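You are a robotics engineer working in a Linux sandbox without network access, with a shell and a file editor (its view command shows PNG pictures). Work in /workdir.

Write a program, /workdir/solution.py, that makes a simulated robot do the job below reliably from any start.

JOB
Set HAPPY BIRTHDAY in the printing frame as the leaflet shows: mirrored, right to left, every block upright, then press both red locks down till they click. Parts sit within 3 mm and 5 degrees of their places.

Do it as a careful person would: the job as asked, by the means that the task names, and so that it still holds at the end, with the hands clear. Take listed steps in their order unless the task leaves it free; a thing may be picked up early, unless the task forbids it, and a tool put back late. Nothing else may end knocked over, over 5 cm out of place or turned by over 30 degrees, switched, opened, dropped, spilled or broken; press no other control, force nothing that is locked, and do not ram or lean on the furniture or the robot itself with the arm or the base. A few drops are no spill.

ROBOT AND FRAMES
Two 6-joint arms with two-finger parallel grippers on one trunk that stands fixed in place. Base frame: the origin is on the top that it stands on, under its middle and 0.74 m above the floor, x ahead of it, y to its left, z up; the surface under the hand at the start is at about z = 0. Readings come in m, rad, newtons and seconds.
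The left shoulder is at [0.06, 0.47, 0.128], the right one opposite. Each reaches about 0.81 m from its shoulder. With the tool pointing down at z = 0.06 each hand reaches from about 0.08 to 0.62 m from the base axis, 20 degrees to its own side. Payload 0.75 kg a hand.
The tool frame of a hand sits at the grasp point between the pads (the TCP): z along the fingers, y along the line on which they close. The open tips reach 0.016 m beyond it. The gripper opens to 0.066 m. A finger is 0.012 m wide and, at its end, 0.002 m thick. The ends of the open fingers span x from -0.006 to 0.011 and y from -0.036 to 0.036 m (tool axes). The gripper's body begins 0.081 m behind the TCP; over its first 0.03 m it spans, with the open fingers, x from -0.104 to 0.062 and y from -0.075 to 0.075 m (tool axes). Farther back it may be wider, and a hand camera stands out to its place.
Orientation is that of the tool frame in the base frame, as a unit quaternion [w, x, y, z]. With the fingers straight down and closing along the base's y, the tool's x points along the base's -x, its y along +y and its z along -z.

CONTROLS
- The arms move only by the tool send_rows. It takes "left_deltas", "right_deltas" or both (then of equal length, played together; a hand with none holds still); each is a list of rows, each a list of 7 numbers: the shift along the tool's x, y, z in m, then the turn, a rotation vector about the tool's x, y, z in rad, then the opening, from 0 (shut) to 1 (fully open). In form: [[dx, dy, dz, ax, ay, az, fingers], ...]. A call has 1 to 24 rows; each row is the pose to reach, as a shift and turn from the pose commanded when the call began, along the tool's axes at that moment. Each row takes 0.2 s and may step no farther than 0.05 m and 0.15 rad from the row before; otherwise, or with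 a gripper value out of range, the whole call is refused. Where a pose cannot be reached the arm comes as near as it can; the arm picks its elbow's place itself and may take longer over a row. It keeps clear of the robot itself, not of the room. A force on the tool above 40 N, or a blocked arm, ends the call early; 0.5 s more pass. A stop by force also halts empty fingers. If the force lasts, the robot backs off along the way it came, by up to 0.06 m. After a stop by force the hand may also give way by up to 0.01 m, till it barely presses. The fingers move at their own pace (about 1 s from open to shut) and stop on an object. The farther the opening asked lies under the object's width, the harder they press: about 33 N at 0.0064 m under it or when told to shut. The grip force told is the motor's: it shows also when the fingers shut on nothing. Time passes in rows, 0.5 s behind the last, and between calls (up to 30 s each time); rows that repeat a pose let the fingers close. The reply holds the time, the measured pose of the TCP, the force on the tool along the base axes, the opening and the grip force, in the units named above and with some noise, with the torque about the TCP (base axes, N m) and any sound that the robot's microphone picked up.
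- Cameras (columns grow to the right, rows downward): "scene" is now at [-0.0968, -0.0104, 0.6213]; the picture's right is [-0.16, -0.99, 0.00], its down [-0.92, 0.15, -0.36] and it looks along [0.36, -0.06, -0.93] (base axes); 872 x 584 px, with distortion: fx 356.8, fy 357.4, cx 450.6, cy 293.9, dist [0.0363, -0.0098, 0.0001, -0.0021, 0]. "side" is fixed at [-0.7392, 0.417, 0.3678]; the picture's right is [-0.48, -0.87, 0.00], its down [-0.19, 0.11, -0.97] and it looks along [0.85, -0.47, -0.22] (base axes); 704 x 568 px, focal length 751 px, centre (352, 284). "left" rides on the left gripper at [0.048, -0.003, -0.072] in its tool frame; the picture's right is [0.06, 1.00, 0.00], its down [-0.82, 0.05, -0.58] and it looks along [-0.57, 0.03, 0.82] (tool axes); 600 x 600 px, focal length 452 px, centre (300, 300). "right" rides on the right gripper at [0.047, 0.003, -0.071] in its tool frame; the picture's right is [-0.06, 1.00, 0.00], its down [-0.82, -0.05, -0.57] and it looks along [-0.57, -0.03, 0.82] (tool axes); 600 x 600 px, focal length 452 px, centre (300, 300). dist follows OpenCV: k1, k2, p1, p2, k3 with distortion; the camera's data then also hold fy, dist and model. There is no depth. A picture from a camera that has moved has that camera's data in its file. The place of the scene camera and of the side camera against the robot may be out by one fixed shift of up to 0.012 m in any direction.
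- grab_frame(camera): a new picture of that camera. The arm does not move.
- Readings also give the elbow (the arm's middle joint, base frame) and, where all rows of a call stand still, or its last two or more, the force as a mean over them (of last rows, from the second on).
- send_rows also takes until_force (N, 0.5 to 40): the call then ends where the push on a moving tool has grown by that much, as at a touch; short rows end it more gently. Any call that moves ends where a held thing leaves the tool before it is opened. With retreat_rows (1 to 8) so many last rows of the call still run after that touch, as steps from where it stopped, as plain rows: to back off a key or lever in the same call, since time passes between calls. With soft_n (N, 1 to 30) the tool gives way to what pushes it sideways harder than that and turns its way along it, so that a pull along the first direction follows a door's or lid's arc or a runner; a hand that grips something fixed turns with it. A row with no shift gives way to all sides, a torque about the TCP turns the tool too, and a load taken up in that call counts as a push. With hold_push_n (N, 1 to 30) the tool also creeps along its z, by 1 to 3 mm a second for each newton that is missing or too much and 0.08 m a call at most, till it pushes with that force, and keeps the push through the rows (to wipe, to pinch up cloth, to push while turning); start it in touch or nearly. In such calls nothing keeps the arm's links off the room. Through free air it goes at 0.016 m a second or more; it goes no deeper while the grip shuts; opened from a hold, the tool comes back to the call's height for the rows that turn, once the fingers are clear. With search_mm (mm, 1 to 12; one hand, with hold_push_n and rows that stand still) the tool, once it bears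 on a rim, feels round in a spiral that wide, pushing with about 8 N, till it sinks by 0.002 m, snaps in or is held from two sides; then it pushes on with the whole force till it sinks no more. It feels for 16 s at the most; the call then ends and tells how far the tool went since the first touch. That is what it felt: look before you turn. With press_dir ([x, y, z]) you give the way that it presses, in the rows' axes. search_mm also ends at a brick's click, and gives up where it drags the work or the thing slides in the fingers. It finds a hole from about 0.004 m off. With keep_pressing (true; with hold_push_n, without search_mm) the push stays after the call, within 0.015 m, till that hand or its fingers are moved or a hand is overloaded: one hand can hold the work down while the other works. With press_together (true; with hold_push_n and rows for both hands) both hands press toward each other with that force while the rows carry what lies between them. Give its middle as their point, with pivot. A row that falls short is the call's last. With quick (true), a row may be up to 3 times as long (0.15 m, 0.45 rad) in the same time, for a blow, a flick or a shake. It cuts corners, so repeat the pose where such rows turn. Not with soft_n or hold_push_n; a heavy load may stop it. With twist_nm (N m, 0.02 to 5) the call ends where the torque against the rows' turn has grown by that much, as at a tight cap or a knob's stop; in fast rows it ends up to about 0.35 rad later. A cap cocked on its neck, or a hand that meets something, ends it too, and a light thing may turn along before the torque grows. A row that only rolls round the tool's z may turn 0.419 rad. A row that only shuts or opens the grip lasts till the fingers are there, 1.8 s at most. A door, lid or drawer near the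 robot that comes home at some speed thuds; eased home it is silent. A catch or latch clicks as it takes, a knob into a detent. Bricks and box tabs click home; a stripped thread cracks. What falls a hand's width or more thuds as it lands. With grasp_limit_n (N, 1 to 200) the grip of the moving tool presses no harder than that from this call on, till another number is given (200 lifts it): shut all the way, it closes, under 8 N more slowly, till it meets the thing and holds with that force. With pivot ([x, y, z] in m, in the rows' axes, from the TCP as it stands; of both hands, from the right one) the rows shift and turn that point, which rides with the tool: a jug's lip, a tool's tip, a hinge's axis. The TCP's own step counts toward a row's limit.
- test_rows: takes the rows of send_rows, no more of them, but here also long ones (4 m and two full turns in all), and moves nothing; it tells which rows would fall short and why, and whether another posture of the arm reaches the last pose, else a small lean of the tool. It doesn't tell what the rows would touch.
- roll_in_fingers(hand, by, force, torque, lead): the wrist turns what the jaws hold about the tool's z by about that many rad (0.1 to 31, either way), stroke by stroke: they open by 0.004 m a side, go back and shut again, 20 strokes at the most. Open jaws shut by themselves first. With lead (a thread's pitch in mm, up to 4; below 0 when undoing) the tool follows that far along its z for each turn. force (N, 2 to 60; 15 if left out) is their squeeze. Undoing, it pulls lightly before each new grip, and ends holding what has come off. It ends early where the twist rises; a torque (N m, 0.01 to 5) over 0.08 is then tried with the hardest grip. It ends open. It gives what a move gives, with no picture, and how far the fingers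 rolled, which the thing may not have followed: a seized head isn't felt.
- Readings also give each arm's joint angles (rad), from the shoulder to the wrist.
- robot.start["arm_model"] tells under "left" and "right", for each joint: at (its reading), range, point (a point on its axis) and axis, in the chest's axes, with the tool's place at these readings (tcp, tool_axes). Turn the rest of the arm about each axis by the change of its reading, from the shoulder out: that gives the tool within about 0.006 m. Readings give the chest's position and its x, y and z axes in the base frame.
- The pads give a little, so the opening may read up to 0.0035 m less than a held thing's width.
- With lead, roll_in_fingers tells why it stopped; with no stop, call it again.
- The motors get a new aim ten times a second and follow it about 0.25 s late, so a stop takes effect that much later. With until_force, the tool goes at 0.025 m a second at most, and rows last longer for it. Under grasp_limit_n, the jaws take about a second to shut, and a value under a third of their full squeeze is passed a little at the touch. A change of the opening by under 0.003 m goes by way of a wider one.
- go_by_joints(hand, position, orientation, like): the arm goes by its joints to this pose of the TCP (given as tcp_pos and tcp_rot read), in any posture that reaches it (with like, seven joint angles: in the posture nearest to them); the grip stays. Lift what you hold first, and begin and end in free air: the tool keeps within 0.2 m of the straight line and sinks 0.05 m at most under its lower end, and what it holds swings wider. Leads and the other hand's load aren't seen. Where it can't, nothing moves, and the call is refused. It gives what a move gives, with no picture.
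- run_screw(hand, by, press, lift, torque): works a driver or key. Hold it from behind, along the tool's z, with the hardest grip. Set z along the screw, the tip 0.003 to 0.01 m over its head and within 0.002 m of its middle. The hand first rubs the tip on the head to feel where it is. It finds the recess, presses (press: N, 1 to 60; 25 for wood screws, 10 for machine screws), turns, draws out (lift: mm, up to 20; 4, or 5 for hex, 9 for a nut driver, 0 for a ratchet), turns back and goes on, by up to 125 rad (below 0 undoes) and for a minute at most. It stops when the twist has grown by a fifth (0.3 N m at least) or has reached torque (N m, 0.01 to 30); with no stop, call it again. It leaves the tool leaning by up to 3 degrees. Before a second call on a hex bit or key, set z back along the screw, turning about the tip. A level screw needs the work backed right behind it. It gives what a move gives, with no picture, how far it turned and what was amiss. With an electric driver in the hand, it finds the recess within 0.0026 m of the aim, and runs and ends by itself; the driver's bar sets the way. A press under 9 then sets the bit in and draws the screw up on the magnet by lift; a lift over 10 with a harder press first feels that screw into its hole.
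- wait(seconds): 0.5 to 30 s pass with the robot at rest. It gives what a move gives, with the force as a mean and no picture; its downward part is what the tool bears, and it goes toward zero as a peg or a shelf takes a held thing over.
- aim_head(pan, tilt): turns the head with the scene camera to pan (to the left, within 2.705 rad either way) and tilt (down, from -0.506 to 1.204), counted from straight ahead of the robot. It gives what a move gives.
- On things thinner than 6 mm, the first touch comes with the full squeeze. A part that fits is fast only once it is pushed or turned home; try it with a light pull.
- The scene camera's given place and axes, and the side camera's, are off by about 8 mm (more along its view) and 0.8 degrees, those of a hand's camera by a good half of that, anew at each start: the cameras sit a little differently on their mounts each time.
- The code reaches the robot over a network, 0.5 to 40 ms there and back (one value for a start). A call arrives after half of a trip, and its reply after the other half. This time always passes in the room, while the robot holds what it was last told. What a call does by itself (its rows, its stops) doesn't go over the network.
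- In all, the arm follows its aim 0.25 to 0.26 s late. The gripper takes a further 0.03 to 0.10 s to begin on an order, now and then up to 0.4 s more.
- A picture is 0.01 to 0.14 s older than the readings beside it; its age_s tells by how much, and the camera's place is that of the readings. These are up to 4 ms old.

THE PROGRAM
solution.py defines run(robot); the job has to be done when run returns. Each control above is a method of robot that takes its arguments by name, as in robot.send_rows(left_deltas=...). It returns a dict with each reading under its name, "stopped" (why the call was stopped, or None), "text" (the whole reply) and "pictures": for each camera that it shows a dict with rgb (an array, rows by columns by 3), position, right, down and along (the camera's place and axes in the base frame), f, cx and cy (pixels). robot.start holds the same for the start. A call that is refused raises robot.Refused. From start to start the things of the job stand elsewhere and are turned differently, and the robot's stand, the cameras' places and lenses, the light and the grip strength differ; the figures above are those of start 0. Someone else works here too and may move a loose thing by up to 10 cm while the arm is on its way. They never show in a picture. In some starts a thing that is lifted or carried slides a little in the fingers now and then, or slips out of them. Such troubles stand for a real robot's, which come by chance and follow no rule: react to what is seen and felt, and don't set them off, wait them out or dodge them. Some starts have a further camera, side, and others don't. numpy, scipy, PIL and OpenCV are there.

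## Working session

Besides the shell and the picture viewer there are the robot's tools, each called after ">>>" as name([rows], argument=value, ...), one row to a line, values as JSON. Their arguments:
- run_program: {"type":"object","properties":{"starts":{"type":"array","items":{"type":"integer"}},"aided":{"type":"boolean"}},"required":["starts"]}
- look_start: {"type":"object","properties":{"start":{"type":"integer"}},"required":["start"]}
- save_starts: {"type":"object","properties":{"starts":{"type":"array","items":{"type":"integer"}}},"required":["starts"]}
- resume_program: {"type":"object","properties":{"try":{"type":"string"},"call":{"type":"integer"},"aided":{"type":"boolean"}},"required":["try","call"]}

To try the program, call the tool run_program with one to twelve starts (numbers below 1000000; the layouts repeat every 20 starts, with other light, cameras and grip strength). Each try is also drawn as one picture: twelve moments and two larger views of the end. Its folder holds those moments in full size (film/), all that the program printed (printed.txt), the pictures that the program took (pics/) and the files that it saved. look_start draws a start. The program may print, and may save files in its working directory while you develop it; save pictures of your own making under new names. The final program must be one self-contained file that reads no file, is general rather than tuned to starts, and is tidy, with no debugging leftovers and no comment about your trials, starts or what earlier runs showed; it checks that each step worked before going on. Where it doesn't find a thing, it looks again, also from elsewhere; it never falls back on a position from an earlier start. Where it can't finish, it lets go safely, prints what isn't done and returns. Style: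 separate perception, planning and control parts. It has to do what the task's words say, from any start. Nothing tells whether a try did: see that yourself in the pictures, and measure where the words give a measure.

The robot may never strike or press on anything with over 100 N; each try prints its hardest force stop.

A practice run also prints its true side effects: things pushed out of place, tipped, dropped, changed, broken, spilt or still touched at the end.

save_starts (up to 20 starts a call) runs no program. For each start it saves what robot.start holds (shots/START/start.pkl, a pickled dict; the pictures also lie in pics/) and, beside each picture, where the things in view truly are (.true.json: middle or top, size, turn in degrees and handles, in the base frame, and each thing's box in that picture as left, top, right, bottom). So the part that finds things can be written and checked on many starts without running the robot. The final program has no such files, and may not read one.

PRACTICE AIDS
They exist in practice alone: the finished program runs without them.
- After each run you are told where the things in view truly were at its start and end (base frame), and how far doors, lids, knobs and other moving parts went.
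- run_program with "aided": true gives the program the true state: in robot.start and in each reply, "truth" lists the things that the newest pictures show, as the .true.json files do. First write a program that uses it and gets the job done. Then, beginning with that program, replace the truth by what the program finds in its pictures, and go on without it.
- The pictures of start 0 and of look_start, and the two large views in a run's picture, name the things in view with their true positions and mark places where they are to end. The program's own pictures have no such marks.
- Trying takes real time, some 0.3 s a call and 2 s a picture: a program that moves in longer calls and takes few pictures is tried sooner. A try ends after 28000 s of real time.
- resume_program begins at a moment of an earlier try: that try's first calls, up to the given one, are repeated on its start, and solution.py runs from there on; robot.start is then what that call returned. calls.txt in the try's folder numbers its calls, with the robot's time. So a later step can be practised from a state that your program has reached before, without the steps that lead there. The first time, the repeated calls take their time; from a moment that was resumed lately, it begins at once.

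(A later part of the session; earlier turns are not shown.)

```bash
cd /workdir && ls && wc -l parts/*.py && cat build.py && cat parts/a_base.py parts/b_models.py
```

```text
blockviews.pkl
build.py
cal.pkl
dev.py
devshim.py
explore_lib.py
fitlib.py
frameviews.pkl
frameviews2.pkl
frameviews3.pkl
glyphviews.pkl
kin.py
lockviews.pkl
mont.py
parts
parts_v1
pics
plot.py
runs
shots
solution.py
start0
t1.py
t10.py
t11.py
t12.py
t13.py
t14.py
t15.py
t16.py
t17.py
t18.py
t19.py
t2.py
t20.py
t21.py
t22.py
t23.py
t24.py
t25.py
t26.py
t27.py
t28.py
t29.py
t3.py
t30.py
t31.py
t4.py
t5.py
t6.py
t7.py
t8.py
t9.py
tr.py
v
x1.py
x2.py
x3.py
  113 parts/a_base.py
  160 parts/b_models.py
  178 parts/c_view.py
  306 parts/d_things.py
   92 parts/e_body.py
  219 parts/f_plan.py
  165 parts/g_arm.py
  340 parts/h_job.py
 1573 total
import glob,sys
src=''.join(open(f).read()+('\n' if 0 else '') for f in sorted(glob.glob('/workdir/parts/[a-y]_*.py')))
src=src.replace('\n\n# =====','\n\n\n# =====').replace('\n\n\n\n# =====','\n\n\n# =====').replace('import Rotation\n\n\n','import Rotation\n\n')
if 'final' in sys.argv: src=''.join(l for l in src.splitlines(True) if not l.rstrip().endswith('# dev'))
else: src+=open('/workdir/devshim.py').read()
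for a in sys.argv[1:]:
    if a.endswith('.py'): src+='\n'+open(a).read()
open('/workdir/solution.py','w').write(src);compile(src,'s','exec');print(len(src.splitlines()),'lines')
"""Set HAPPY BIRTHDAY in a printing frame, mirrored and right to left, and lock both rows.

Lengths are in millimetres and angles in radians unless a name says otherwise. The file runs from
geometry and models over perception and planning to control and the job itself.
"""
import itertools
from dataclasses import dataclass, field, replace
from functools import cached_property, lru_cache

import cv2
import numpy as np
from numpy.lib.stride_tricks import sliding_window_view
from scipy.ndimage import gaussian_filter1d, map_coordinates
from scipy.optimize import least_squares
from scipy.spatial.transform import Rotation

# ======================================================================================================
# Geometry
# ======================================================================================================

DEG = np.pi / 180
UP = np.array([0.0, 0.0, 1.0])


def vec(*values):
    return np.array(values, float)


def unit(v):
    return v / np.linalg.norm(v, axis=-1, keepdims=True)


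def turn(rotvec):
    return Rotation.from_rotvec(rotvec).as_matrix()


def rotvec_of(matrix):
    return Rotation.from_matrix(matrix).as_rotvec()


def wrap(angle, period=2 * np.pi):
    return (angle + period / 2) % period - period / 2


@dataclass(frozen=True)
class Pose:
    """A rigid placement: x_outer = R x_inner + p."""
    R: np.ndarray
    p: np.ndarray

    @staticmethod
    def at(x=0.0, y=0.0, z=0.0, yaw=0.0):
        return Pose(turn(yaw * UP), vec(x, y, z))

    @staticmethod
    def from_step(step):
        """From six numbers: a shift, then a rotation vector."""
        return Pose(turn(step[3:]), np.array(step[:3], float))

    def __matmul__(self, other):
        return Pose(self.R @ other.R, self.R @ other.p + self.p)

    def __call__(self, points):
        return np.asarray(points, float) @ self.R.T + self.p

    @property
    def inv(self):
        return Pose(self.R.T, -self.R.T @ self.p)

    @property
    def step(self):
        return np.r_[self.p, rotvec_of(self.R)]

    @property
    def yaw(self):
        return np.arctan2(self.R[1, 0] - self.R[0, 1], self.R[0, 0] + self.R[1, 1])

    @property
    def tilt(self):
        return np.arccos(np.clip(self.R[2, 2], -1, 1))

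    def shifted(self, shift):
        return Pose(self.R, self.p + shift)

    def levelled(self):
        return Pose.at(*self.p, self.yaw)

    def error_to(self, other):
        """Shift and rotation vector, in the outer axes, that lead to the other pose."""
        return np.r_[other.p - self.p, rotvec_of(other.R @ self.R.T)]

    def toward(self, other, share):
        error = self.error_to(other) * share
        return Pose(turn(error[3:]) @ self.R, self.p + error[:3])


def box_corners(low, high):
    return np.array(list(itertools.product(*zip(low, high))), float)


def box_distance(points, corners):
    """How near some points come to a box that lies along their axes; negative if one is inside."""
    beyond = np.maximum(corners.min(0) - points, points - corners.max(0))
    return (np.linalg.norm(np.maximum(beyond, 0), axis=1) + np.minimum(beyond.max(1), 0)).min()


def squared_up(R):
    """The nearest orientation that has one of its axes upright, and the angle to that."""
    k = np.argmax(abs(R[2]))
    axis = np.cross(R[:, k] * np.sign(R[2, k]), UP)
    angle = np.arcsin(min(np.linalg.norm(axis), 1.0))
    return turn(axis / np.sinc(angle / np.pi)) @ R, angle


# ======================================================================================================
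# What the things are like
#
# The frame and every part have their origin under their middle. x points to the top of the letters,
# y to the left (toward the locks), z up.
# ======================================================================================================

CANDLES, LOCK = "candles", "lock"
ROWS = ((CANDLES, "H", "A", "P", "P", "Y", CANDLES), tuple("BIRTHDAY"))  # far row first, each from the right

FRAME_HALF = (58.0, 105.0)
FRAME_TOP = 16.6
FRAME_FLOOR, CHANNEL_RIM = 8.0, 16.1
ROW_X = (25.0, -25.0)
CHANNEL_HALF = (12.9, 88.9)
BAR_X, BAR_HALF_LENGTH, BAR_TOP = (-54.2, -45.0), 50.2, 17.05
DOT_Y, DOT_RADIUS = 80.85, 3.9
TRAY_TOP = 8.0

DEPTH = 25.0  # of every block, across the channel
WIDTHS = {CANDLES: 28.0, "A": 23.0, "B": 20.0, "D": 22.0, "E": 19.0, "H": 21.0, "I": 12.0, "L": 18.0,
          "P": 19.0, "R": 20.0, "T": 20.0, "Y": 22.0, LOCK: 15.5}
BODY_HEIGHT, GLYPH_TOP = 20.0, 23.0
LOCK_DEPTH, LOCK_HEIGHT, LOCK_ROUNDING = 24.6, 20.0, 1.5
LOCK_TRAVEL = 3.0  # a lock stands this much higher until it is pressed
GLYPH_HALF_HEIGHT, STROKE = 10.75, 3.45
GLYPH_SCALE = 20  # raster cells to the millimetre


def arc(u, v, radius, start_deg, end_deg):
    angles = np.linspace(start_deg, end_deg, 16) * DEG
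    return [(u + radius * np.cos(a), v + radius * np.sin(a)) for a in angles]


def bowl(stem, u, top, bottom):
    return [(stem, top)] + arc(u, (top + bottom) / 2, (top - bottom) / 2, 90, 270) + [(stem, bottom)]


def upright(u):
    return [(u, -12), (u, 12)]


def crossbar(left, right, v):
    return [(left, v), (right, v)]


# Middle lines of the mirrored glyphs as they are seen from above: u to the right, v up.
STROKES = {
    "A": [[(-8.75, -12.5), (0.3, 12.5)], [(8.75, -12.5), (-0.3, 12.5)], crossbar(-5, 5, -5.0)],
    "B": [upright(6.65), bowl(6.65, -1.65, 9, 0.45), bowl(6.65, -2.0, 0.45, -9)],
    "D": [upright(7.5), [(7.5, 9)] + arc(-0.8, 2.3, 6.7, 90, 180) + arc(-0.8, -2.3, 6.7, 180, 270) + [(7.5, -9)]],
    "E": [upright(5.9), crossbar(-7.6, 5, 9), crossbar(-5.2, 5, 0), crossbar(-7.6, 5, -9)],
    "H": [upright(-7.2), upright(7.2), crossbar(-6, 6, 0)],
    "I": [upright(0), crossbar(-4.6, 4.6, 9), crossbar(-4.6, 4.6, -9)],
    "L": [upright(5.4), crossbar(-7.15, 5, -9)],
    "P": [upright(6.0), bowl(6.0, -1.1, 9, -1.2)],
    "R": [upright(6.4), bowl(6.4, -2.1, 9, -0.55), [(-0.55, -1.2), (-8.15, -12.5)]],
    "T": [upright(0), crossbar(-8.15, 8.15, 9)],
    "Y": [[(0, -12), (0, -2.1), (-8.3, 12.5)], [(0, -2.1), (8.3, 12.5)]],
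    CANDLES: [[(u, -12), (u, 1.7)] for u in (-8.65, -8.4, -0.13, 0.13, 8.4, 8.65)],
}
FLAMES = [[(u, 11.0)] + arc(u, 5.35, 2.25, 155, 385) for u in (-8.5, 0, 8.5)]


@lru_cache
def glyph_raster(kind):
    """The glyph as a picture of 32 mm square, seen from above with the top of the letter up."""
    middle = 16 * GLYPH_SCALE
    shapes = list(FLAMES) if kind == CANDLES else []
    for line in map(np.array, STROKES[kind]):
        for a, b in zip(line[:-1], line[1:]):
            side = unit(vec(a[1] - b[1], b[0] - a[0])) * STROKE / 2
            shapes.append([a + side, b + side, b - side, a - side])
        shapes += [arc(u, v, STROKE / 2, 0, 360) for u, v in line[1:-1]]
    raster = np.zeros((2 * middle + 1, 2 * middle + 1), np.uint8)
    for shape in shapes:
        cv2.fillPoly(raster, [np.round(middle + np.array(shape) * (1, -1) * GLYPH_SCALE).astype(np.int32)], 1)
    raster[abs(np.arange(len(raster)) - middle) > GLYPH_HALF_HEIGHT * GLYPH_SCALE] = 0
    return raster


def on_glyph(kind, points):
    cells = np.clip(np.round((16 - points[..., :2]) * GLYPH_SCALE).astype(int), 0, 32 * GLYPH_SCALE)
    return glyph_raster(kind)[cells[..., 0], cells[..., 1]] > 0


@lru_cache
def glyph_outline(kind):
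    """Points on the glyph's outline, away from its corners, and their outward normals."""
    points, normals = [], []
    for contour in cv2.findContours(glyph_raster(kind), cv2.RETR_LIST, cv2.CHAIN_APPROX_NONE)[0]:
        line = np.c_[16 - contour[:, 0, ::-1] / GLYPH_SCALE, np.zeros(len(contour))]
        if len(line) < 3 * GLYPH_SCALE:
            continue
        ahead, behind = unit(np.roll(line, -14, 0) - line), unit(line - np.roll(line, 14, 0))
        chosen = np.flatnonzero((ahead * behind).sum(1) > 0.9)[::GLYPH_SCALE]
        normal = np.cross(unit(ahead + behind)[chosen], UP)
        normal[on_glyph(kind, line[chosen] + 0.3 * normal)] *= -1
        points.append(line[chosen])
        normals.append(normal)
    return np.vstack(points), np.vstack(normals)


def half_size(kind):
    return (LOCK_DEPTH if kind == LOCK else DEPTH) / 2, WIDTHS[kind] / 2


def body_height(kind):
    return LOCK_HEIGHT if kind == LOCK else BODY_HEIGHT


def full_height(kind):
    return LOCK_HEIGHT if kind == LOCK else GLYPH_TOP


def part_corners(kind):
    x, y = half_size(kind)
    return box_corners((-x, -y, 0), (x, y, full_height(kind)))


@dataclass(eq=False)
class Part:
    kind: str
    pose: Pose

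    @property
    def corners(self):
        return self.pose(part_corners(self.kind))

    @property
    def middle(self):
        return self.pose(full_height(self.kind) / 2 * UP)

    @property
    def bottom(self):
        return self.corners[:, 2].min()

    def within(self, outer):
        """The same part in outer axes, given the pose of the axes that it is in now."""
        return Part(self.kind, outer @ self.pose)

    def turned_to(self, R):
        """The part in another orientation, with the same middle."""
        return Part(self.kind, Pose(R, self.middle - R @ (full_height(self.kind) / 2 * UP)))

    def distance_to(self, points):
        """How near some points come to the part; negative if one is inside."""
        return box_distance(self.pose.inv(points), part_corners(self.kind))


# The outline of a finger as its hand's camera sees it, in the tool's axes with y counted from the pad:
# down the outer edge, across the end and up the inner edge.
FINGER = vec((13.9, 13.7, -10.7), (8.55, 1.73, 16.4), (8.55, 0, 16.4), (-1.3, -0.1, 16.3), (-14.7, 3.6, -20.7))
PAD_END = vec(3.3, 0, 16.4)  # midway between the ends of the pads
FULL_OPENING = 66.0


def finger_outline(opening, side):
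    return (FINGER + (0, opening / 2, 0)) * (1, side, 1)
```

```bash
cd /workdir && cat parts/c_view.py parts/d_things.py
```

```text
# ======================================================================================================
# Perception: pictures and the fitting of edge models
# ======================================================================================================

LIGHT, WOOD, YELLOW, RED, BARE = range(5)  # the measures of a pixel; BARE is low on the ink of a glyph
LEAST_CONTRAST = vec(0.015, 0.012, 0.015, 0.025, 0.025)


def blur(image, sigma):
    return cv2.GaussianBlur(image, (0, 0), sigma)


def camera_pose(picture):
    axes = np.array([picture["right"], picture["down"], picture["along"]]).T
    return Pose(Rotation.from_matrix(axes).as_matrix(), 1000 * np.array(picture["position"]))


class View:
    """A picture, balanced so that the table is grey, with the pose of its camera."""

    def __init__(self, picture, pose=None, white=(1.0, 1.0, 1.0)):
        self.rgb = picture["rgb"].astype(np.float32) / np.float32(white)
        self.pose = camera_pose(picture) if pose is None else pose
        self.focal = vec(picture["f"], picture.get("fy", picture["f"]))
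        self.centre = vec(picture["cx"], picture["cy"]) - 0.5
        self.distortion = picture.get("dist")
        self.hidden = np.zeros(self.rgb.shape[:2], np.uint8)

    @cached_property
    def features(self):
        """Log brightness, three colour measures that shadows leave unchanged, and a mix of both."""
        r, g, b = cv2.split(self.rgb)
        total = r + g + b + 15
        near, wide = blur(total, 2), blur(total, 10)
        return [np.log(total), (r - b) / near, (g - b) / near, (r - g) / near, (2 * r - b) / wide]

    @cached_property
    def warmth(self):
        return blur(self.rgb[..., 0] - self.rgb[..., 2], 0.6)

    def project(self, points):
        local = self.pose.inv(points)
        flat = local[..., :2] / np.maximum(local[..., 2:], 1.0)
        if self.distortion is not None:
            k1, k2, p1, p2, k3 = self.distortion
            x, y = flat[..., 0], flat[..., 1]
            r2 = np.minimum(x * x + y * y, 3.0)
            gain = 1 + k1 * r2 + k2 * r2 ** 2 + k3 * r2 ** 3
            flat = np.stack([x * gain + 2 * p1 * x * y + p2 * (r2 + 2 * x * x),
                             y * gain + 2 * p2 * x * y + p1 * (r2 + 2 * y * y)], -1)
        return flat * self.focal + self.centre

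    def shows(self, pixels, hidden=None, margin=4):
        hidden = self.hidden if hidden is None else hidden
        size = vec(*hidden.shape[::-1])
        inside = ((pixels >= margin) & (pixels < size - margin - 1)).all(-1)
        cols, rows = np.moveaxis(np.clip(pixels, 0, size - 1).astype(int), -1, 0)
        return inside & (hidden[rows, cols] == 0)

    def hiding(self, solids, grow=4, onto=None):
        """The hidden pixels, or another mask, together with the outlines of some convex solids."""
        hidden = (self.hidden if onto is None else onto).copy()
        for corners in solids:
            hull = cv2.convexHull(np.clip(self.project(corners), -5000, 5000).astype(np.int32))
            cv2.fillConvexPoly(hidden, hull, 1)
            cv2.polylines(hidden, [hull], True, 1, 2 * grow + 1)
        return hidden

    def sample(self, image, points, hidden=None):
        """Values of an image at a 2-D array of world points, and which of them are in sight."""
        pixels = np.clip(self.project(points), -5000, 5000).astype(np.float32)
        values = cv2.remap(image, pixels, None, cv2.INTER_LINEAR, borderMode=cv2.BORDER_REPLICATE)
        return values, self.shows(pixels, hidden, margin=0)


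class Edges:
    """Points on the edges of a model, each with the colour measure that changes across it.

    A sign of +1 says that the measure rises toward the outer side, -1 that it falls, 0 either.
    """

    def __init__(self):
        self.rows = []

    def add(self, points, along, outward, feature, sign, weight=1.0):
        points = np.atleast_2d(points)
        columns = [points, along, outward, [feature, sign, weight]]
        self.rows.append(np.hstack([np.broadcast_to(c, points.shape) for c in columns]))

    def line(self, start, end, outward, feature, sign, spacing, weight=1.0, inset=1.0):
        start, end = np.array(start, float), np.array(end, float)
        length = np.linalg.norm(end - start)
        count = max(1, round((length - 2 * inset) / spacing))
        steps = inset + (np.arange(count) + 0.5) / count * (length - 2 * inset)
        along = (end - start) / length
        self.add(start + steps[:, None] * along, along, outward, feature, sign, weight)

    @property
    def table(self):
        return np.vstack(self.rows) if self.rows else np.zeros((0, 12))


@dataclass
class Fit:
    pose: Pose
    seen: np.ndarray         # edge points in sight, counted by colour measure
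    matched: np.ndarray      # of those, the ones that lie on an edge of the picture
    information: np.ndarray  # about a step of the pose in its own axes

    def support(self, *features):
        features = list(features) or slice(None)
        return self.matched[features].sum() / max(self.seen[features].sum(), 1)


def edge_profiles(view, table, pose, reach, hidden):
    """For the edge points in sight: their rows, pixels, normals and the contrast along those normals."""
    pixels = view.project(pose(table[:, 0:3]))
    visible = view.shows(pixels, hidden)
    table, pixels = table[visible], pixels[visible]
    along = unit(view.project(pose(table[:, 0:3] + 0.1 * table[:, 3:6])) - pixels)
    normals = np.stack([along[:, 1], -along[:, 0]], 1)
    outward = view.project(pose(table[:, 0:3] + 0.1 * table[:, 6:9])) - pixels
    normals *= np.where((outward * normals).sum(1) < 0, -1, 1)[:, None]
    offsets = np.arange(-reach - 3, reach + 3.1, 0.5)
    grid = (pixels[:, None, None] + offsets[:, None, None] * normals[:, None, None]
            + np.arange(-2, 3)[:, None] * along[:, None, None])
    values = np.zeros(grid.shape[:2])
    for feature in np.unique(table[:, 9]).astype(int):
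        own = table[:, 9] == feature
        values[own] = map_coordinates(view.features[feature], [grid[own, ..., 1], grid[own, ..., 0]],
                                      order=1, mode="nearest").mean(2) / LEAST_CONTRAST[feature]
    slope = 2 * gaussian_filter1d(values, 1.6, axis=1, order=1)[:, 5:-5]
    contrast = np.where(table[:, 10:11] == 0, abs(slope), slope * table[:, 10:11])
    return table, pixels, normals, offsets[5:-5], contrast


def find_edges(view, table, pose, reach, hidden):
    """As edge_profiles, but with the offset of the best edge on each normal (nan if there is none)."""
    table, pixels, normals, offsets, contrast = edge_profiles(view, table, pose, reach, hidden)
    before, here, after = contrast[:, :-2], contrast[:, 1:-1], contrast[:, 2:]
    peaks = np.where((here >= before) & (here > after) & (here > 1), here, 0)
    best = np.argmax(peaks * np.exp(-0.5 * (offsets[1:-1] / reach) ** 2), 1)
    a, b, c, peak = (x[np.arange(len(table)), best] for x in (before, here, after, peaks))
    found = offsets[1:-1][best] + 0.25 * (a - c) / np.minimum(a - 2 * b + c, -1e-9)
    return table, pixels, normals, np.where(peak > 0, found, np.nan)


def fit_edges(view, model, pose, spread, reaches, hidden=None, expected=None):
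    """Move a model until its edges lie on those of the picture.

    model(eye, reach) gives the edges that a camera at eye (in the model's axes) can rely on. spread
    says how far the pose may lie from the expected one: a shift and a turn in the model's own axes.
    """
    expected = pose if expected is None else expected
    prior = np.diag(np.asarray(spread, float) ** -2)
    nudges = [Pose.from_step(step) for step in 1e-4 * np.eye(6)]
    for reach in reaches:
        table = model(pose.inv(view.pose.p), reach).table
        table, pixels, normals, found = find_edges(view, table, pose, reach, hidden)
        have = ~np.isnan(found)
        points, normals, weight = table[have, :3], normals[have], table[have, 11]
        targets = (pixels[have] * normals).sum(1) + found[have]

        def misses(trial):
            return (view.project(trial(points)) * normals).sum(1) - targets

        for scale in np.maximum(reach * vec(0.8, 0.4, 0.25, 0.15, 0.12), 0.5):
            miss = misses(pose)
            jacobian = np.stack([(misses(pose @ nudge) - miss) * 1e4 for nudge in nudges], 1)
            weighted = jacobian.T * weight / (1 + (miss / scale) ** 2) ** 2 / max(1.0, scale) ** 2
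            information = weighted @ jacobian
            pull = weighted @ miss + prior @ (expected.inv @ pose).step
            pose = pose @ Pose.from_step(-np.linalg.solve(information + prior, pull))
    features = table[:, 9].astype(int)
    matched = features[have][abs(misses(pose)) < 1.2]
    return Fit(pose, np.bincount(features, minlength=5), np.bincount(matched, minlength=5), information)


# ======================================================================================================
# Perception: fingers, frame and parts
# ======================================================================================================

WORK_AREA = ((-40.0, 360.0), (-440.0, 440.0))
MATCH_CELL, MATCH_HALF, MATCH_SHIFT = 0.8, 26, 11  # a template's cell; its half size and its shifts, in cells
MATCH_YAWS = np.arange(-180, 180, 10) * DEG


def white_of(picture):
    """The colour of the table: that of the less wood-coloured among the well lit pixels."""
    pixels = picture["rgb"][::4, ::4].reshape(-1, 3).astype(float)
    pixels = pixels[pixels.sum(1) > 0.5 * np.percentile(pixels.sum(1), 80)]
    shares = 3 * pixels / pixels.sum(1, keepdims=True)
    warmth = shares[:, 0] - shares[:, 2]
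    return np.median(shares[warmth <= np.percentile(warmth, 40)], 0)


def plan_grid(x_range, y_range, z, cell):
    """Points of a level plane, laid out as a picture from above: +x up, +y to the left."""
    x, y = np.meshgrid(np.arange(x_range[1], x_range[0] - cell / 2, -cell),
                       np.arange(y_range[1], y_range[0] - cell / 2, -cell), indexing="ij")
    return np.stack([x, y, np.full_like(x, z)], -1)


def blobs(mask, grid, least_area, most_area):
    """The points of each patch of a mask over a grid of 1 mm."""
    count, labels, stats, _ = cv2.connectedComponentsWithStats(mask.astype(np.uint8))
    return [grid[labels == k] for k in range(1, count) if least_area <= stats[k, cv2.CC_STAT_AREA] <= most_area]


def disc(radius):
    return cv2.getStructuringElement(cv2.MORPH_ELLIPSE, (2 * radius + 1, 2 * radius + 1))


# ---- fingers -----------------------------------------------------------------------------------------

def finger_solids(opening):
    """What the fingers hide from their hand's camera, as convex solids in the tool's axes."""
    solids = []
    for side in (1, -1):
        outline = finger_outline(opening, side)
        root = [outline[1] + 2.6 * (outline[0] - outline[1]), outline[3] + 1.9 * (outline[4] - outline[3])]
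        solids.append(np.vstack([outline, root, root[1] + (0, 40 * side, 0)]))
    return solids


def fit_mount(picture, mount, opening):
    """Where a hand's camera really sits on the tool, by the fingers in its picture; None if unclear."""
    def model(eye, reach):
        edges = Edges()
        for side in (1, -1):
            outline = finger_outline(opening, side)
            edges.line(outline[0], outline[1], (1, 0, 0), LIGHT, 1, 1.2)
            edges.line(outline[2], outline[3], (0, -side, 0), LIGHT, 1, 0.6)
            edges.line(outline[3], outline[4], (0, -side, 0), LIGHT, 1, 1.5)
        return edges

    fit = fit_edges(View(picture, mount), model, Pose.at(), [4] * 3 + [0.004] * 3, (60, 40, 20, 10, 5, 3, 2))
    return fit.pose.inv @ mount if fit.support() > 0.75 else None


# ---- frame -------------------------------------------------------------------------------------------

def rectangle_sides(x_range, y_range, z):
    """Start, end and outward direction of each side."""
    (x0, x1), (y0, y1) = x_range, y_range
    return [(vec(x1, y0, z), vec(x1, y1, z), vec(1, 0, 0)), (vec(x0, y0, z), vec(x0, y1, z), vec(-1, 0, 0)),
            (vec(x0, y1, z), vec(x1, y1, z), vec(0, 1, 0)), (vec(x0, y0, z), vec(x1, y0, z), vec(0, -1, 0))]


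def wall_angle(eye, start, end, facing, height):
    """The angle under which a wall below an edge appears; negative if it is turned away."""
    nearest = np.clip(eye, start, end)
    return height * ((eye - nearest) @ facing) / max(eye[2] - start[2], 1) / np.linalg.norm(eye - nearest)


def frame_model(eye, reach):
    """The coloured marks first; the grey edges, which are easily mixed up, only once the fit is close."""
    edges = Edges()
    for start, end, outward in rectangle_sides(BAR_X, (-BAR_HALF_LENGTH, BAR_HALF_LENGTH), BAR_TOP):
        edges.line(start, end, outward, YELLOW if reach > 4 else LIGHT, -1, 3 if outward[0] else 1.2, weight=2)
    around = np.array([turn(k * 30 * DEG * UP)[:, 0] for k in range(12)])
    for x in ROW_X:
        edges.add(vec(x, DOT_Y, FRAME_FLOOR) + DOT_RADIUS * around, np.cross(UP, around), around, RED, -1, 2)
    if reach > 9:
        return edges
    (x, y), (across, along) = FRAME_HALF, CHANNEL_HALF
    for start, end, outward in rectangle_sides((-x, x), (-y, y), FRAME_TOP):
        angle = wall_angle(eye, start, end, outward, FRAME_TOP)
        if not -0.002 < angle < 0.009:
            edges.line(start, end, outward, LIGHT, 0 if angle < 0 else -1, 4)
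    if reach > 4:
        return edges
    wall = (CHANNEL_RIM - FRAME_FLOOR) * UP
    for x in ROW_X:
        for start, end, outward in rectangle_sides((x - across, x + across), (-along, along), CHANNEL_RIM):
            if wall_angle(eye, start, end, -outward, wall[2]) > 0.009:
                edges.line(start, end, outward, LIGHT, 1, 4 if outward[0] else 2, weight=0.5)
                edges.line(start - wall, end - wall, outward, LIGHT, -1, 4 if outward[0] else 2, weight=0.5)
    return edges


def spot_frames(view):
    """Rough poses of the frame, from patches that look like its yellow bar; the likeliest first."""
    grid = plan_grid(*WORK_AREA, BAR_TOP, 1.0)
    yellow, in_sight = view.sample(blur(view.features[YELLOW], 1), grid)
    red, _ = view.sample(view.features[RED], grid)
    found = []
    for points in blobs((yellow > 0.15) & (yellow > 1.3 * red) & in_sight, grid, 400, 2000):
        (x, y), sides, degrees = cv2.minAreaRect(points[:, :2].astype(np.float32))
        yaw = wrap((degrees + (90 if sides[0] > sides[1] else 0)) * DEG, np.pi)
        misfit = abs(max(sides) - 2 * BAR_HALF_LENGTH) / 20 + abs(min(sides) - np.ptp(BAR_X)) / 6
        if misfit < 2:
            found.append((misfit, Pose.at(x, y, 0, yaw) @ Pose.at(-np.mean(BAR_X))))
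    return [pose for _, pose in sorted(found, key=lambda item: item[0])]


def fit_frame(view, guess, solids=(), rough=False):
    """The frame near a guess, behind some solids; None if the picture does not bear it out."""
    hidden = view.hiding(solids)
    spread = [8, 8, 8, 0.05, 0.05, 0.05] if rough else [3, 3, 1.5, 0.008, 0.008, 0.03]
    fit = fit_edges(view, frame_model, guess, spread, (30, 15, 8, 6, 3, 2) if rough else (14, 8, 6, 3, 2), hidden)
    note("  frame", fit.support(), fit.matched.sum(), degs((guess.inv @ fit.pose).step))  # dev
    return fit if fit.support() > 0.6 and fit.matched.sum() > 25 else None


# ---- parts -------------------------------------------------------------------------------------------

def add_glyph_edges(edges, kind, eye):
    """The border between the raised glyph, its flanks included, and the wood."""
    points, normals = glyph_outline(kind)
    rays = eye - points - GLYPH_TOP * UP
    facing = ((rays * normals).sum(1) > 0)[:, None]
    sweep = rays / rays[:, 2:] * (GLYPH_TOP - BODY_HEIGHT) * np.where(facing, 1, -1)
    free = ~np.any([on_glyph(kind, points + 0.8 * normals + share * sweep) for share in np.linspace(0, 1, 4)], 0)
    behind = points + 0.5 * normals + np.where(facing, 0, sweep)
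    free &= (abs(behind[:, :2]) < half_size(kind)).all(1)
    points = points + np.where(facing, BODY_HEIGHT, GLYPH_TOP) * UP
    edges.add(points[free], np.cross(UP, normals[free]), normals[free], BARE, 1)


def add_outline_edges(edges, kind, eye):
    """The outline of a part's body against things of another colour."""
    rounding, colour = (LOCK_ROUNDING, RED) if kind == LOCK else (0.0, WOOD)
    half = vec(*half_size(kind), body_height(kind) / 2) - rounding
    middle, axes = body_height(kind) / 2 * UP, np.eye(3)
    for (i, j, k), a, b in itertools.product(((0, 1, 2), (1, 2, 0), (2, 0, 1)), (1, -1), (1, -1)):
        centre = middle + a * half[i] * axes[i] + b * half[j] * axes[j]
        ray = eye - centre
        if (a * ray[i] > 0) != (b * ray[j] > 0):
            outward = unit(np.cross(ray, axes[k]))
            outward *= np.sign(outward @ (centre - middle))
            centre += rounding * outward
            edges.line(centre - half[k] * axes[k], centre + half[k] * axes[k], outward, colour, -1, 1.0)


def fit_part(view, part, spread, hidden=None, reaches=(6, 3, 2), expected=None):
    """A part near where it is thought to be, and the share of its edges that the picture bears out."""
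    def model(eye, reach):
        edges = Edges()
        (add_outline_edges if part.kind == LOCK else add_glyph_edges)(edges, part.kind, eye)
        return edges

    fit = fit_edges(view, model, part.pose, spread, reaches, hidden, expected)
    return Part(part.kind, fit.pose), fit.matched.sum() / max(fit.seen.sum(), 25)


def dot_solids(frame):
    """The red dots in the channels, which must not be taken for a piece of a lock."""
    return [frame(box_corners(*(vec(x, DOT_Y, FRAME_FLOOR) + k * vec(DOT_RADIUS, DOT_RADIUS, 0) for k in (-1, 1))))
            for x in ROW_X]


def fit_held(view, part, tool, frame):
    """The part in the fingers, which may have slid or swung between the pads; None if it isn't seen."""
    hidden = view.hiding(dot_solids(frame) if part.kind == LOCK else [], onto=np.zeros_like(view.hidden))
    free = abs(part.pose.R.T @ tool.R[:, 1]) < 0.5
    spread = np.r_[np.where(free, 2.0, 0.7), np.where(free, 0.02, 0.06)]
    best, support = fit_part(view, part, spread, hidden, reaches=(14, 8, 4, 2))
    if support < 0.8:
        pads = tool @ Pose.at(*(PAD_END - 4 * UP))
        for aside, down, swing in itertools.product((0, -4, 4), (0, 4, 8, -4), (0, -0.25, 0.25)):
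            slid = part.within(pads @ Pose.from_step(vec(aside, 0, down, 0, swing, 0)) @ pads.inv)
            other, its_support = fit_part(view, slid, spread * 1.5, hidden, reaches=(14, 8, 4, 2))
            if its_support > support + 0.05:
                best, support = other, its_support
    note("  held", support, degs((part.pose.inv @ best.pose).step))  # dev
    return best if support > 0.55 else None


@lru_cache
def glyph_templates(kind):
    """For each of the yaws tried: the glyph and the block's top face, seen from above."""
    half = MATCH_CELL * MATCH_HALF
    grid = plan_grid((-half, half), (-half, half), 0, MATCH_CELL)
    points = np.array([Pose.at(yaw=-yaw)(grid) for yaw in MATCH_YAWS])
    return on_glyph(kind, points), (abs(points[..., :2]) < half_size(kind)).all(-1)


def match_glyph(view, spot, kind):
    """The upright block of a kind that best matches the picture round a spot on its top, and how well."""
    half, side = MATCH_CELL * (MATCH_HALF + MATCH_SHIFT), 2 * MATCH_HALF + 1
    grid = plan_grid((-half, half), (-half, half), 0, MATCH_CELL) + spot
    wood, in_sight = view.sample(view.warmth, grid)
    windows = sliding_window_view(wood * in_sight, (side, side)).reshape(-1, side * side).T
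    ray = spot - view.pose.p
    sweep = ray[:2] / -ray[2] * (GLYPH_TOP - BODY_HEIGHT) / MATCH_CELL
    shifts = [np.round(share * sweep).astype(int) for share in (0, 0.5, 1)]
    glyphs, tops = glyph_templates(kind)
    dark = np.any([np.roll(glyphs, shift, (1, 2)) for shift in shifts], 0)
    masks = (np.roll(tops, shifts[-1], (1, 2)) | dark).reshape(len(dark), -1).astype(np.float32)
    area = masks.sum(1, keepdims=True)
    light = masks - dark.reshape(len(dark), -1)
    light = unit(light - masks * light.sum(1, keepdims=True) / area)
    variance = masks @ windows ** 2 - (masks @ windows) ** 2 / area
    scores = light @ windows / np.sqrt(np.maximum(variance, 0) + 9 * area)
    yaw, place = np.unravel_index(scores.argmax(), scores.shape)
    row, column = divmod(place, 2 * MATCH_SHIFT + 1)
    foot = grid[row + MATCH_HALF, column + MATCH_HALF] - GLYPH_TOP * UP
    return Part(kind, Pose.at(*foot, MATCH_YAWS[yaw])), scores.max()


def glyph_spots(view, z):
    """Where narrow colourless strokes lie within wood, taken to be at the height z."""
    grid = plan_grid(*WORK_AREA, z, 1.0)
    wood, in_sight = view.sample(view.warmth, grid)
    filled = cv2.morphologyEx(wood * in_sight, cv2.MORPH_CLOSE, disc(5))
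    strokes = np.clip((filled - wood) / np.maximum(filled, 25) - 0.3, 0, 0.4) * 2.5 * in_sight
    density = blur(cv2.filter2D(strokes, -1, disc(12) / disc(12).sum()), 3)
    return list(grid[(density > 0.07) & (density == cv2.dilate(density, disc(9)))])


def red_patches(view, z):
    grid = plan_grid(*WORK_AREA, z, 1.0)
    red, in_sight = view.sample(blur(view.features[RED], 0.7), grid)
    return blobs((red > 0.22) & in_sight, grid, 180, 1200)


def match_lock(view, patch, foot_z):
    """The upright lock whose outline best covers a red patch, and how well."""
    def outline(points):
        return cv2.convexHull(view.project(points).astype(np.float32))

    seen, (x, y, _) = outline(patch), patch.mean(0)
    best_score, best = -1, None
    for yaw in np.arange(-90, 90, 5) * DEG:
        lock = Part(LOCK, Pose.at(x, y, foot_z, yaw))
        drawn = outline(lock.corners)
        shared = cv2.intersectConvexConvex(seen, drawn)[0]
        score = shared / (cv2.contourArea(seen) + cv2.contourArea(drawn) - shared)
        if score > best_score:
            best_score, best = score, lock
    return best, best_score


def in_plain_sight(view, spot):
    """Whether a part with its top at this spot would be seen whole, and steeply enough to read."""
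    around = spot + box_corners((-13, -13, 0), (13, 13, 0))
    return unit(view.pose.p - spot)[2] > 0.7 and view.shows(view.project(around)).all()


def least_turned(part):
    """Of the two ways to take a part that looks the same after half a turn, the one that faces ahead."""
    if part.kind in ("H", "I", LOCK) and part.pose.R[0, 0] < 0:
        return part.within(part.pose @ Pose.at(yaw=np.pi) @ part.pose.inv)
    return part


def read_block(view, spot, kinds):
    """The block under a spot and how sure that is: the best matches of the kinds are tried on the edges."""
    matches = sorted((match_glyph(view, spot, kind) for kind in kinds), key=lambda match: -match[1])
    tried = []
    for guess, score in matches[:3]:
        part, support = fit_part(view, guess, [3, 3, 5, 0.005, 0.005, 0.1], reaches=(5, 3, 2))
        tried.append((part, (2 * score + support) / 3))
    return max(tried, key=lambda match: match[1])


def read_lock(view, patch):
    guess, _ = match_lock(view, patch, TRAY_TOP)
    return fit_part(view, guess, [3, 3, 3, 0.005, 0.005, 0.2], reaches=(10, 6, 3, 2))


def find_parts(view, known=()):
    """The upright parts that are in plain sight, apart from some known ones."""
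    def worth_reading(spot):
        return in_plain_sight(view, spot) and all(part.distance_to(spot[None]) > 3 for part in known)

    found = [read_block(view, spot, STROKES) for spot in glyph_spots(view, TRAY_TOP + GLYPH_TOP) if worth_reading(spot)]
    found += [read_lock(view, patch) for patch in red_patches(view, TRAY_TOP + 10) if worth_reading(patch.mean(0))]
    note([(p.kind, round(float(s), 2), p.pose.p) for p, s in found])  # dev
    parts = []
    for part, score in sorted(found, key=lambda match: -match[1]):
        if score > 0.72 and all(other.distance_to(part.middle[None]) > 3 for other in [*known, *parts]):
            parts.append(least_turned(part))
    return parts


def confirm(view, part, hidden=None):
    """A resting part from close by; None if it isn't where it was thought to be."""
    seen, support = fit_part(view, part, [2, 2, 2, 0.015, 0.015, 0.06], hidden, reaches=(14, 8, 4, 2))
    note("  confirm", part.kind, support, degs((part.pose.inv @ seen.pose).step))  # dev
    return seen if support > 0.7 else None
```

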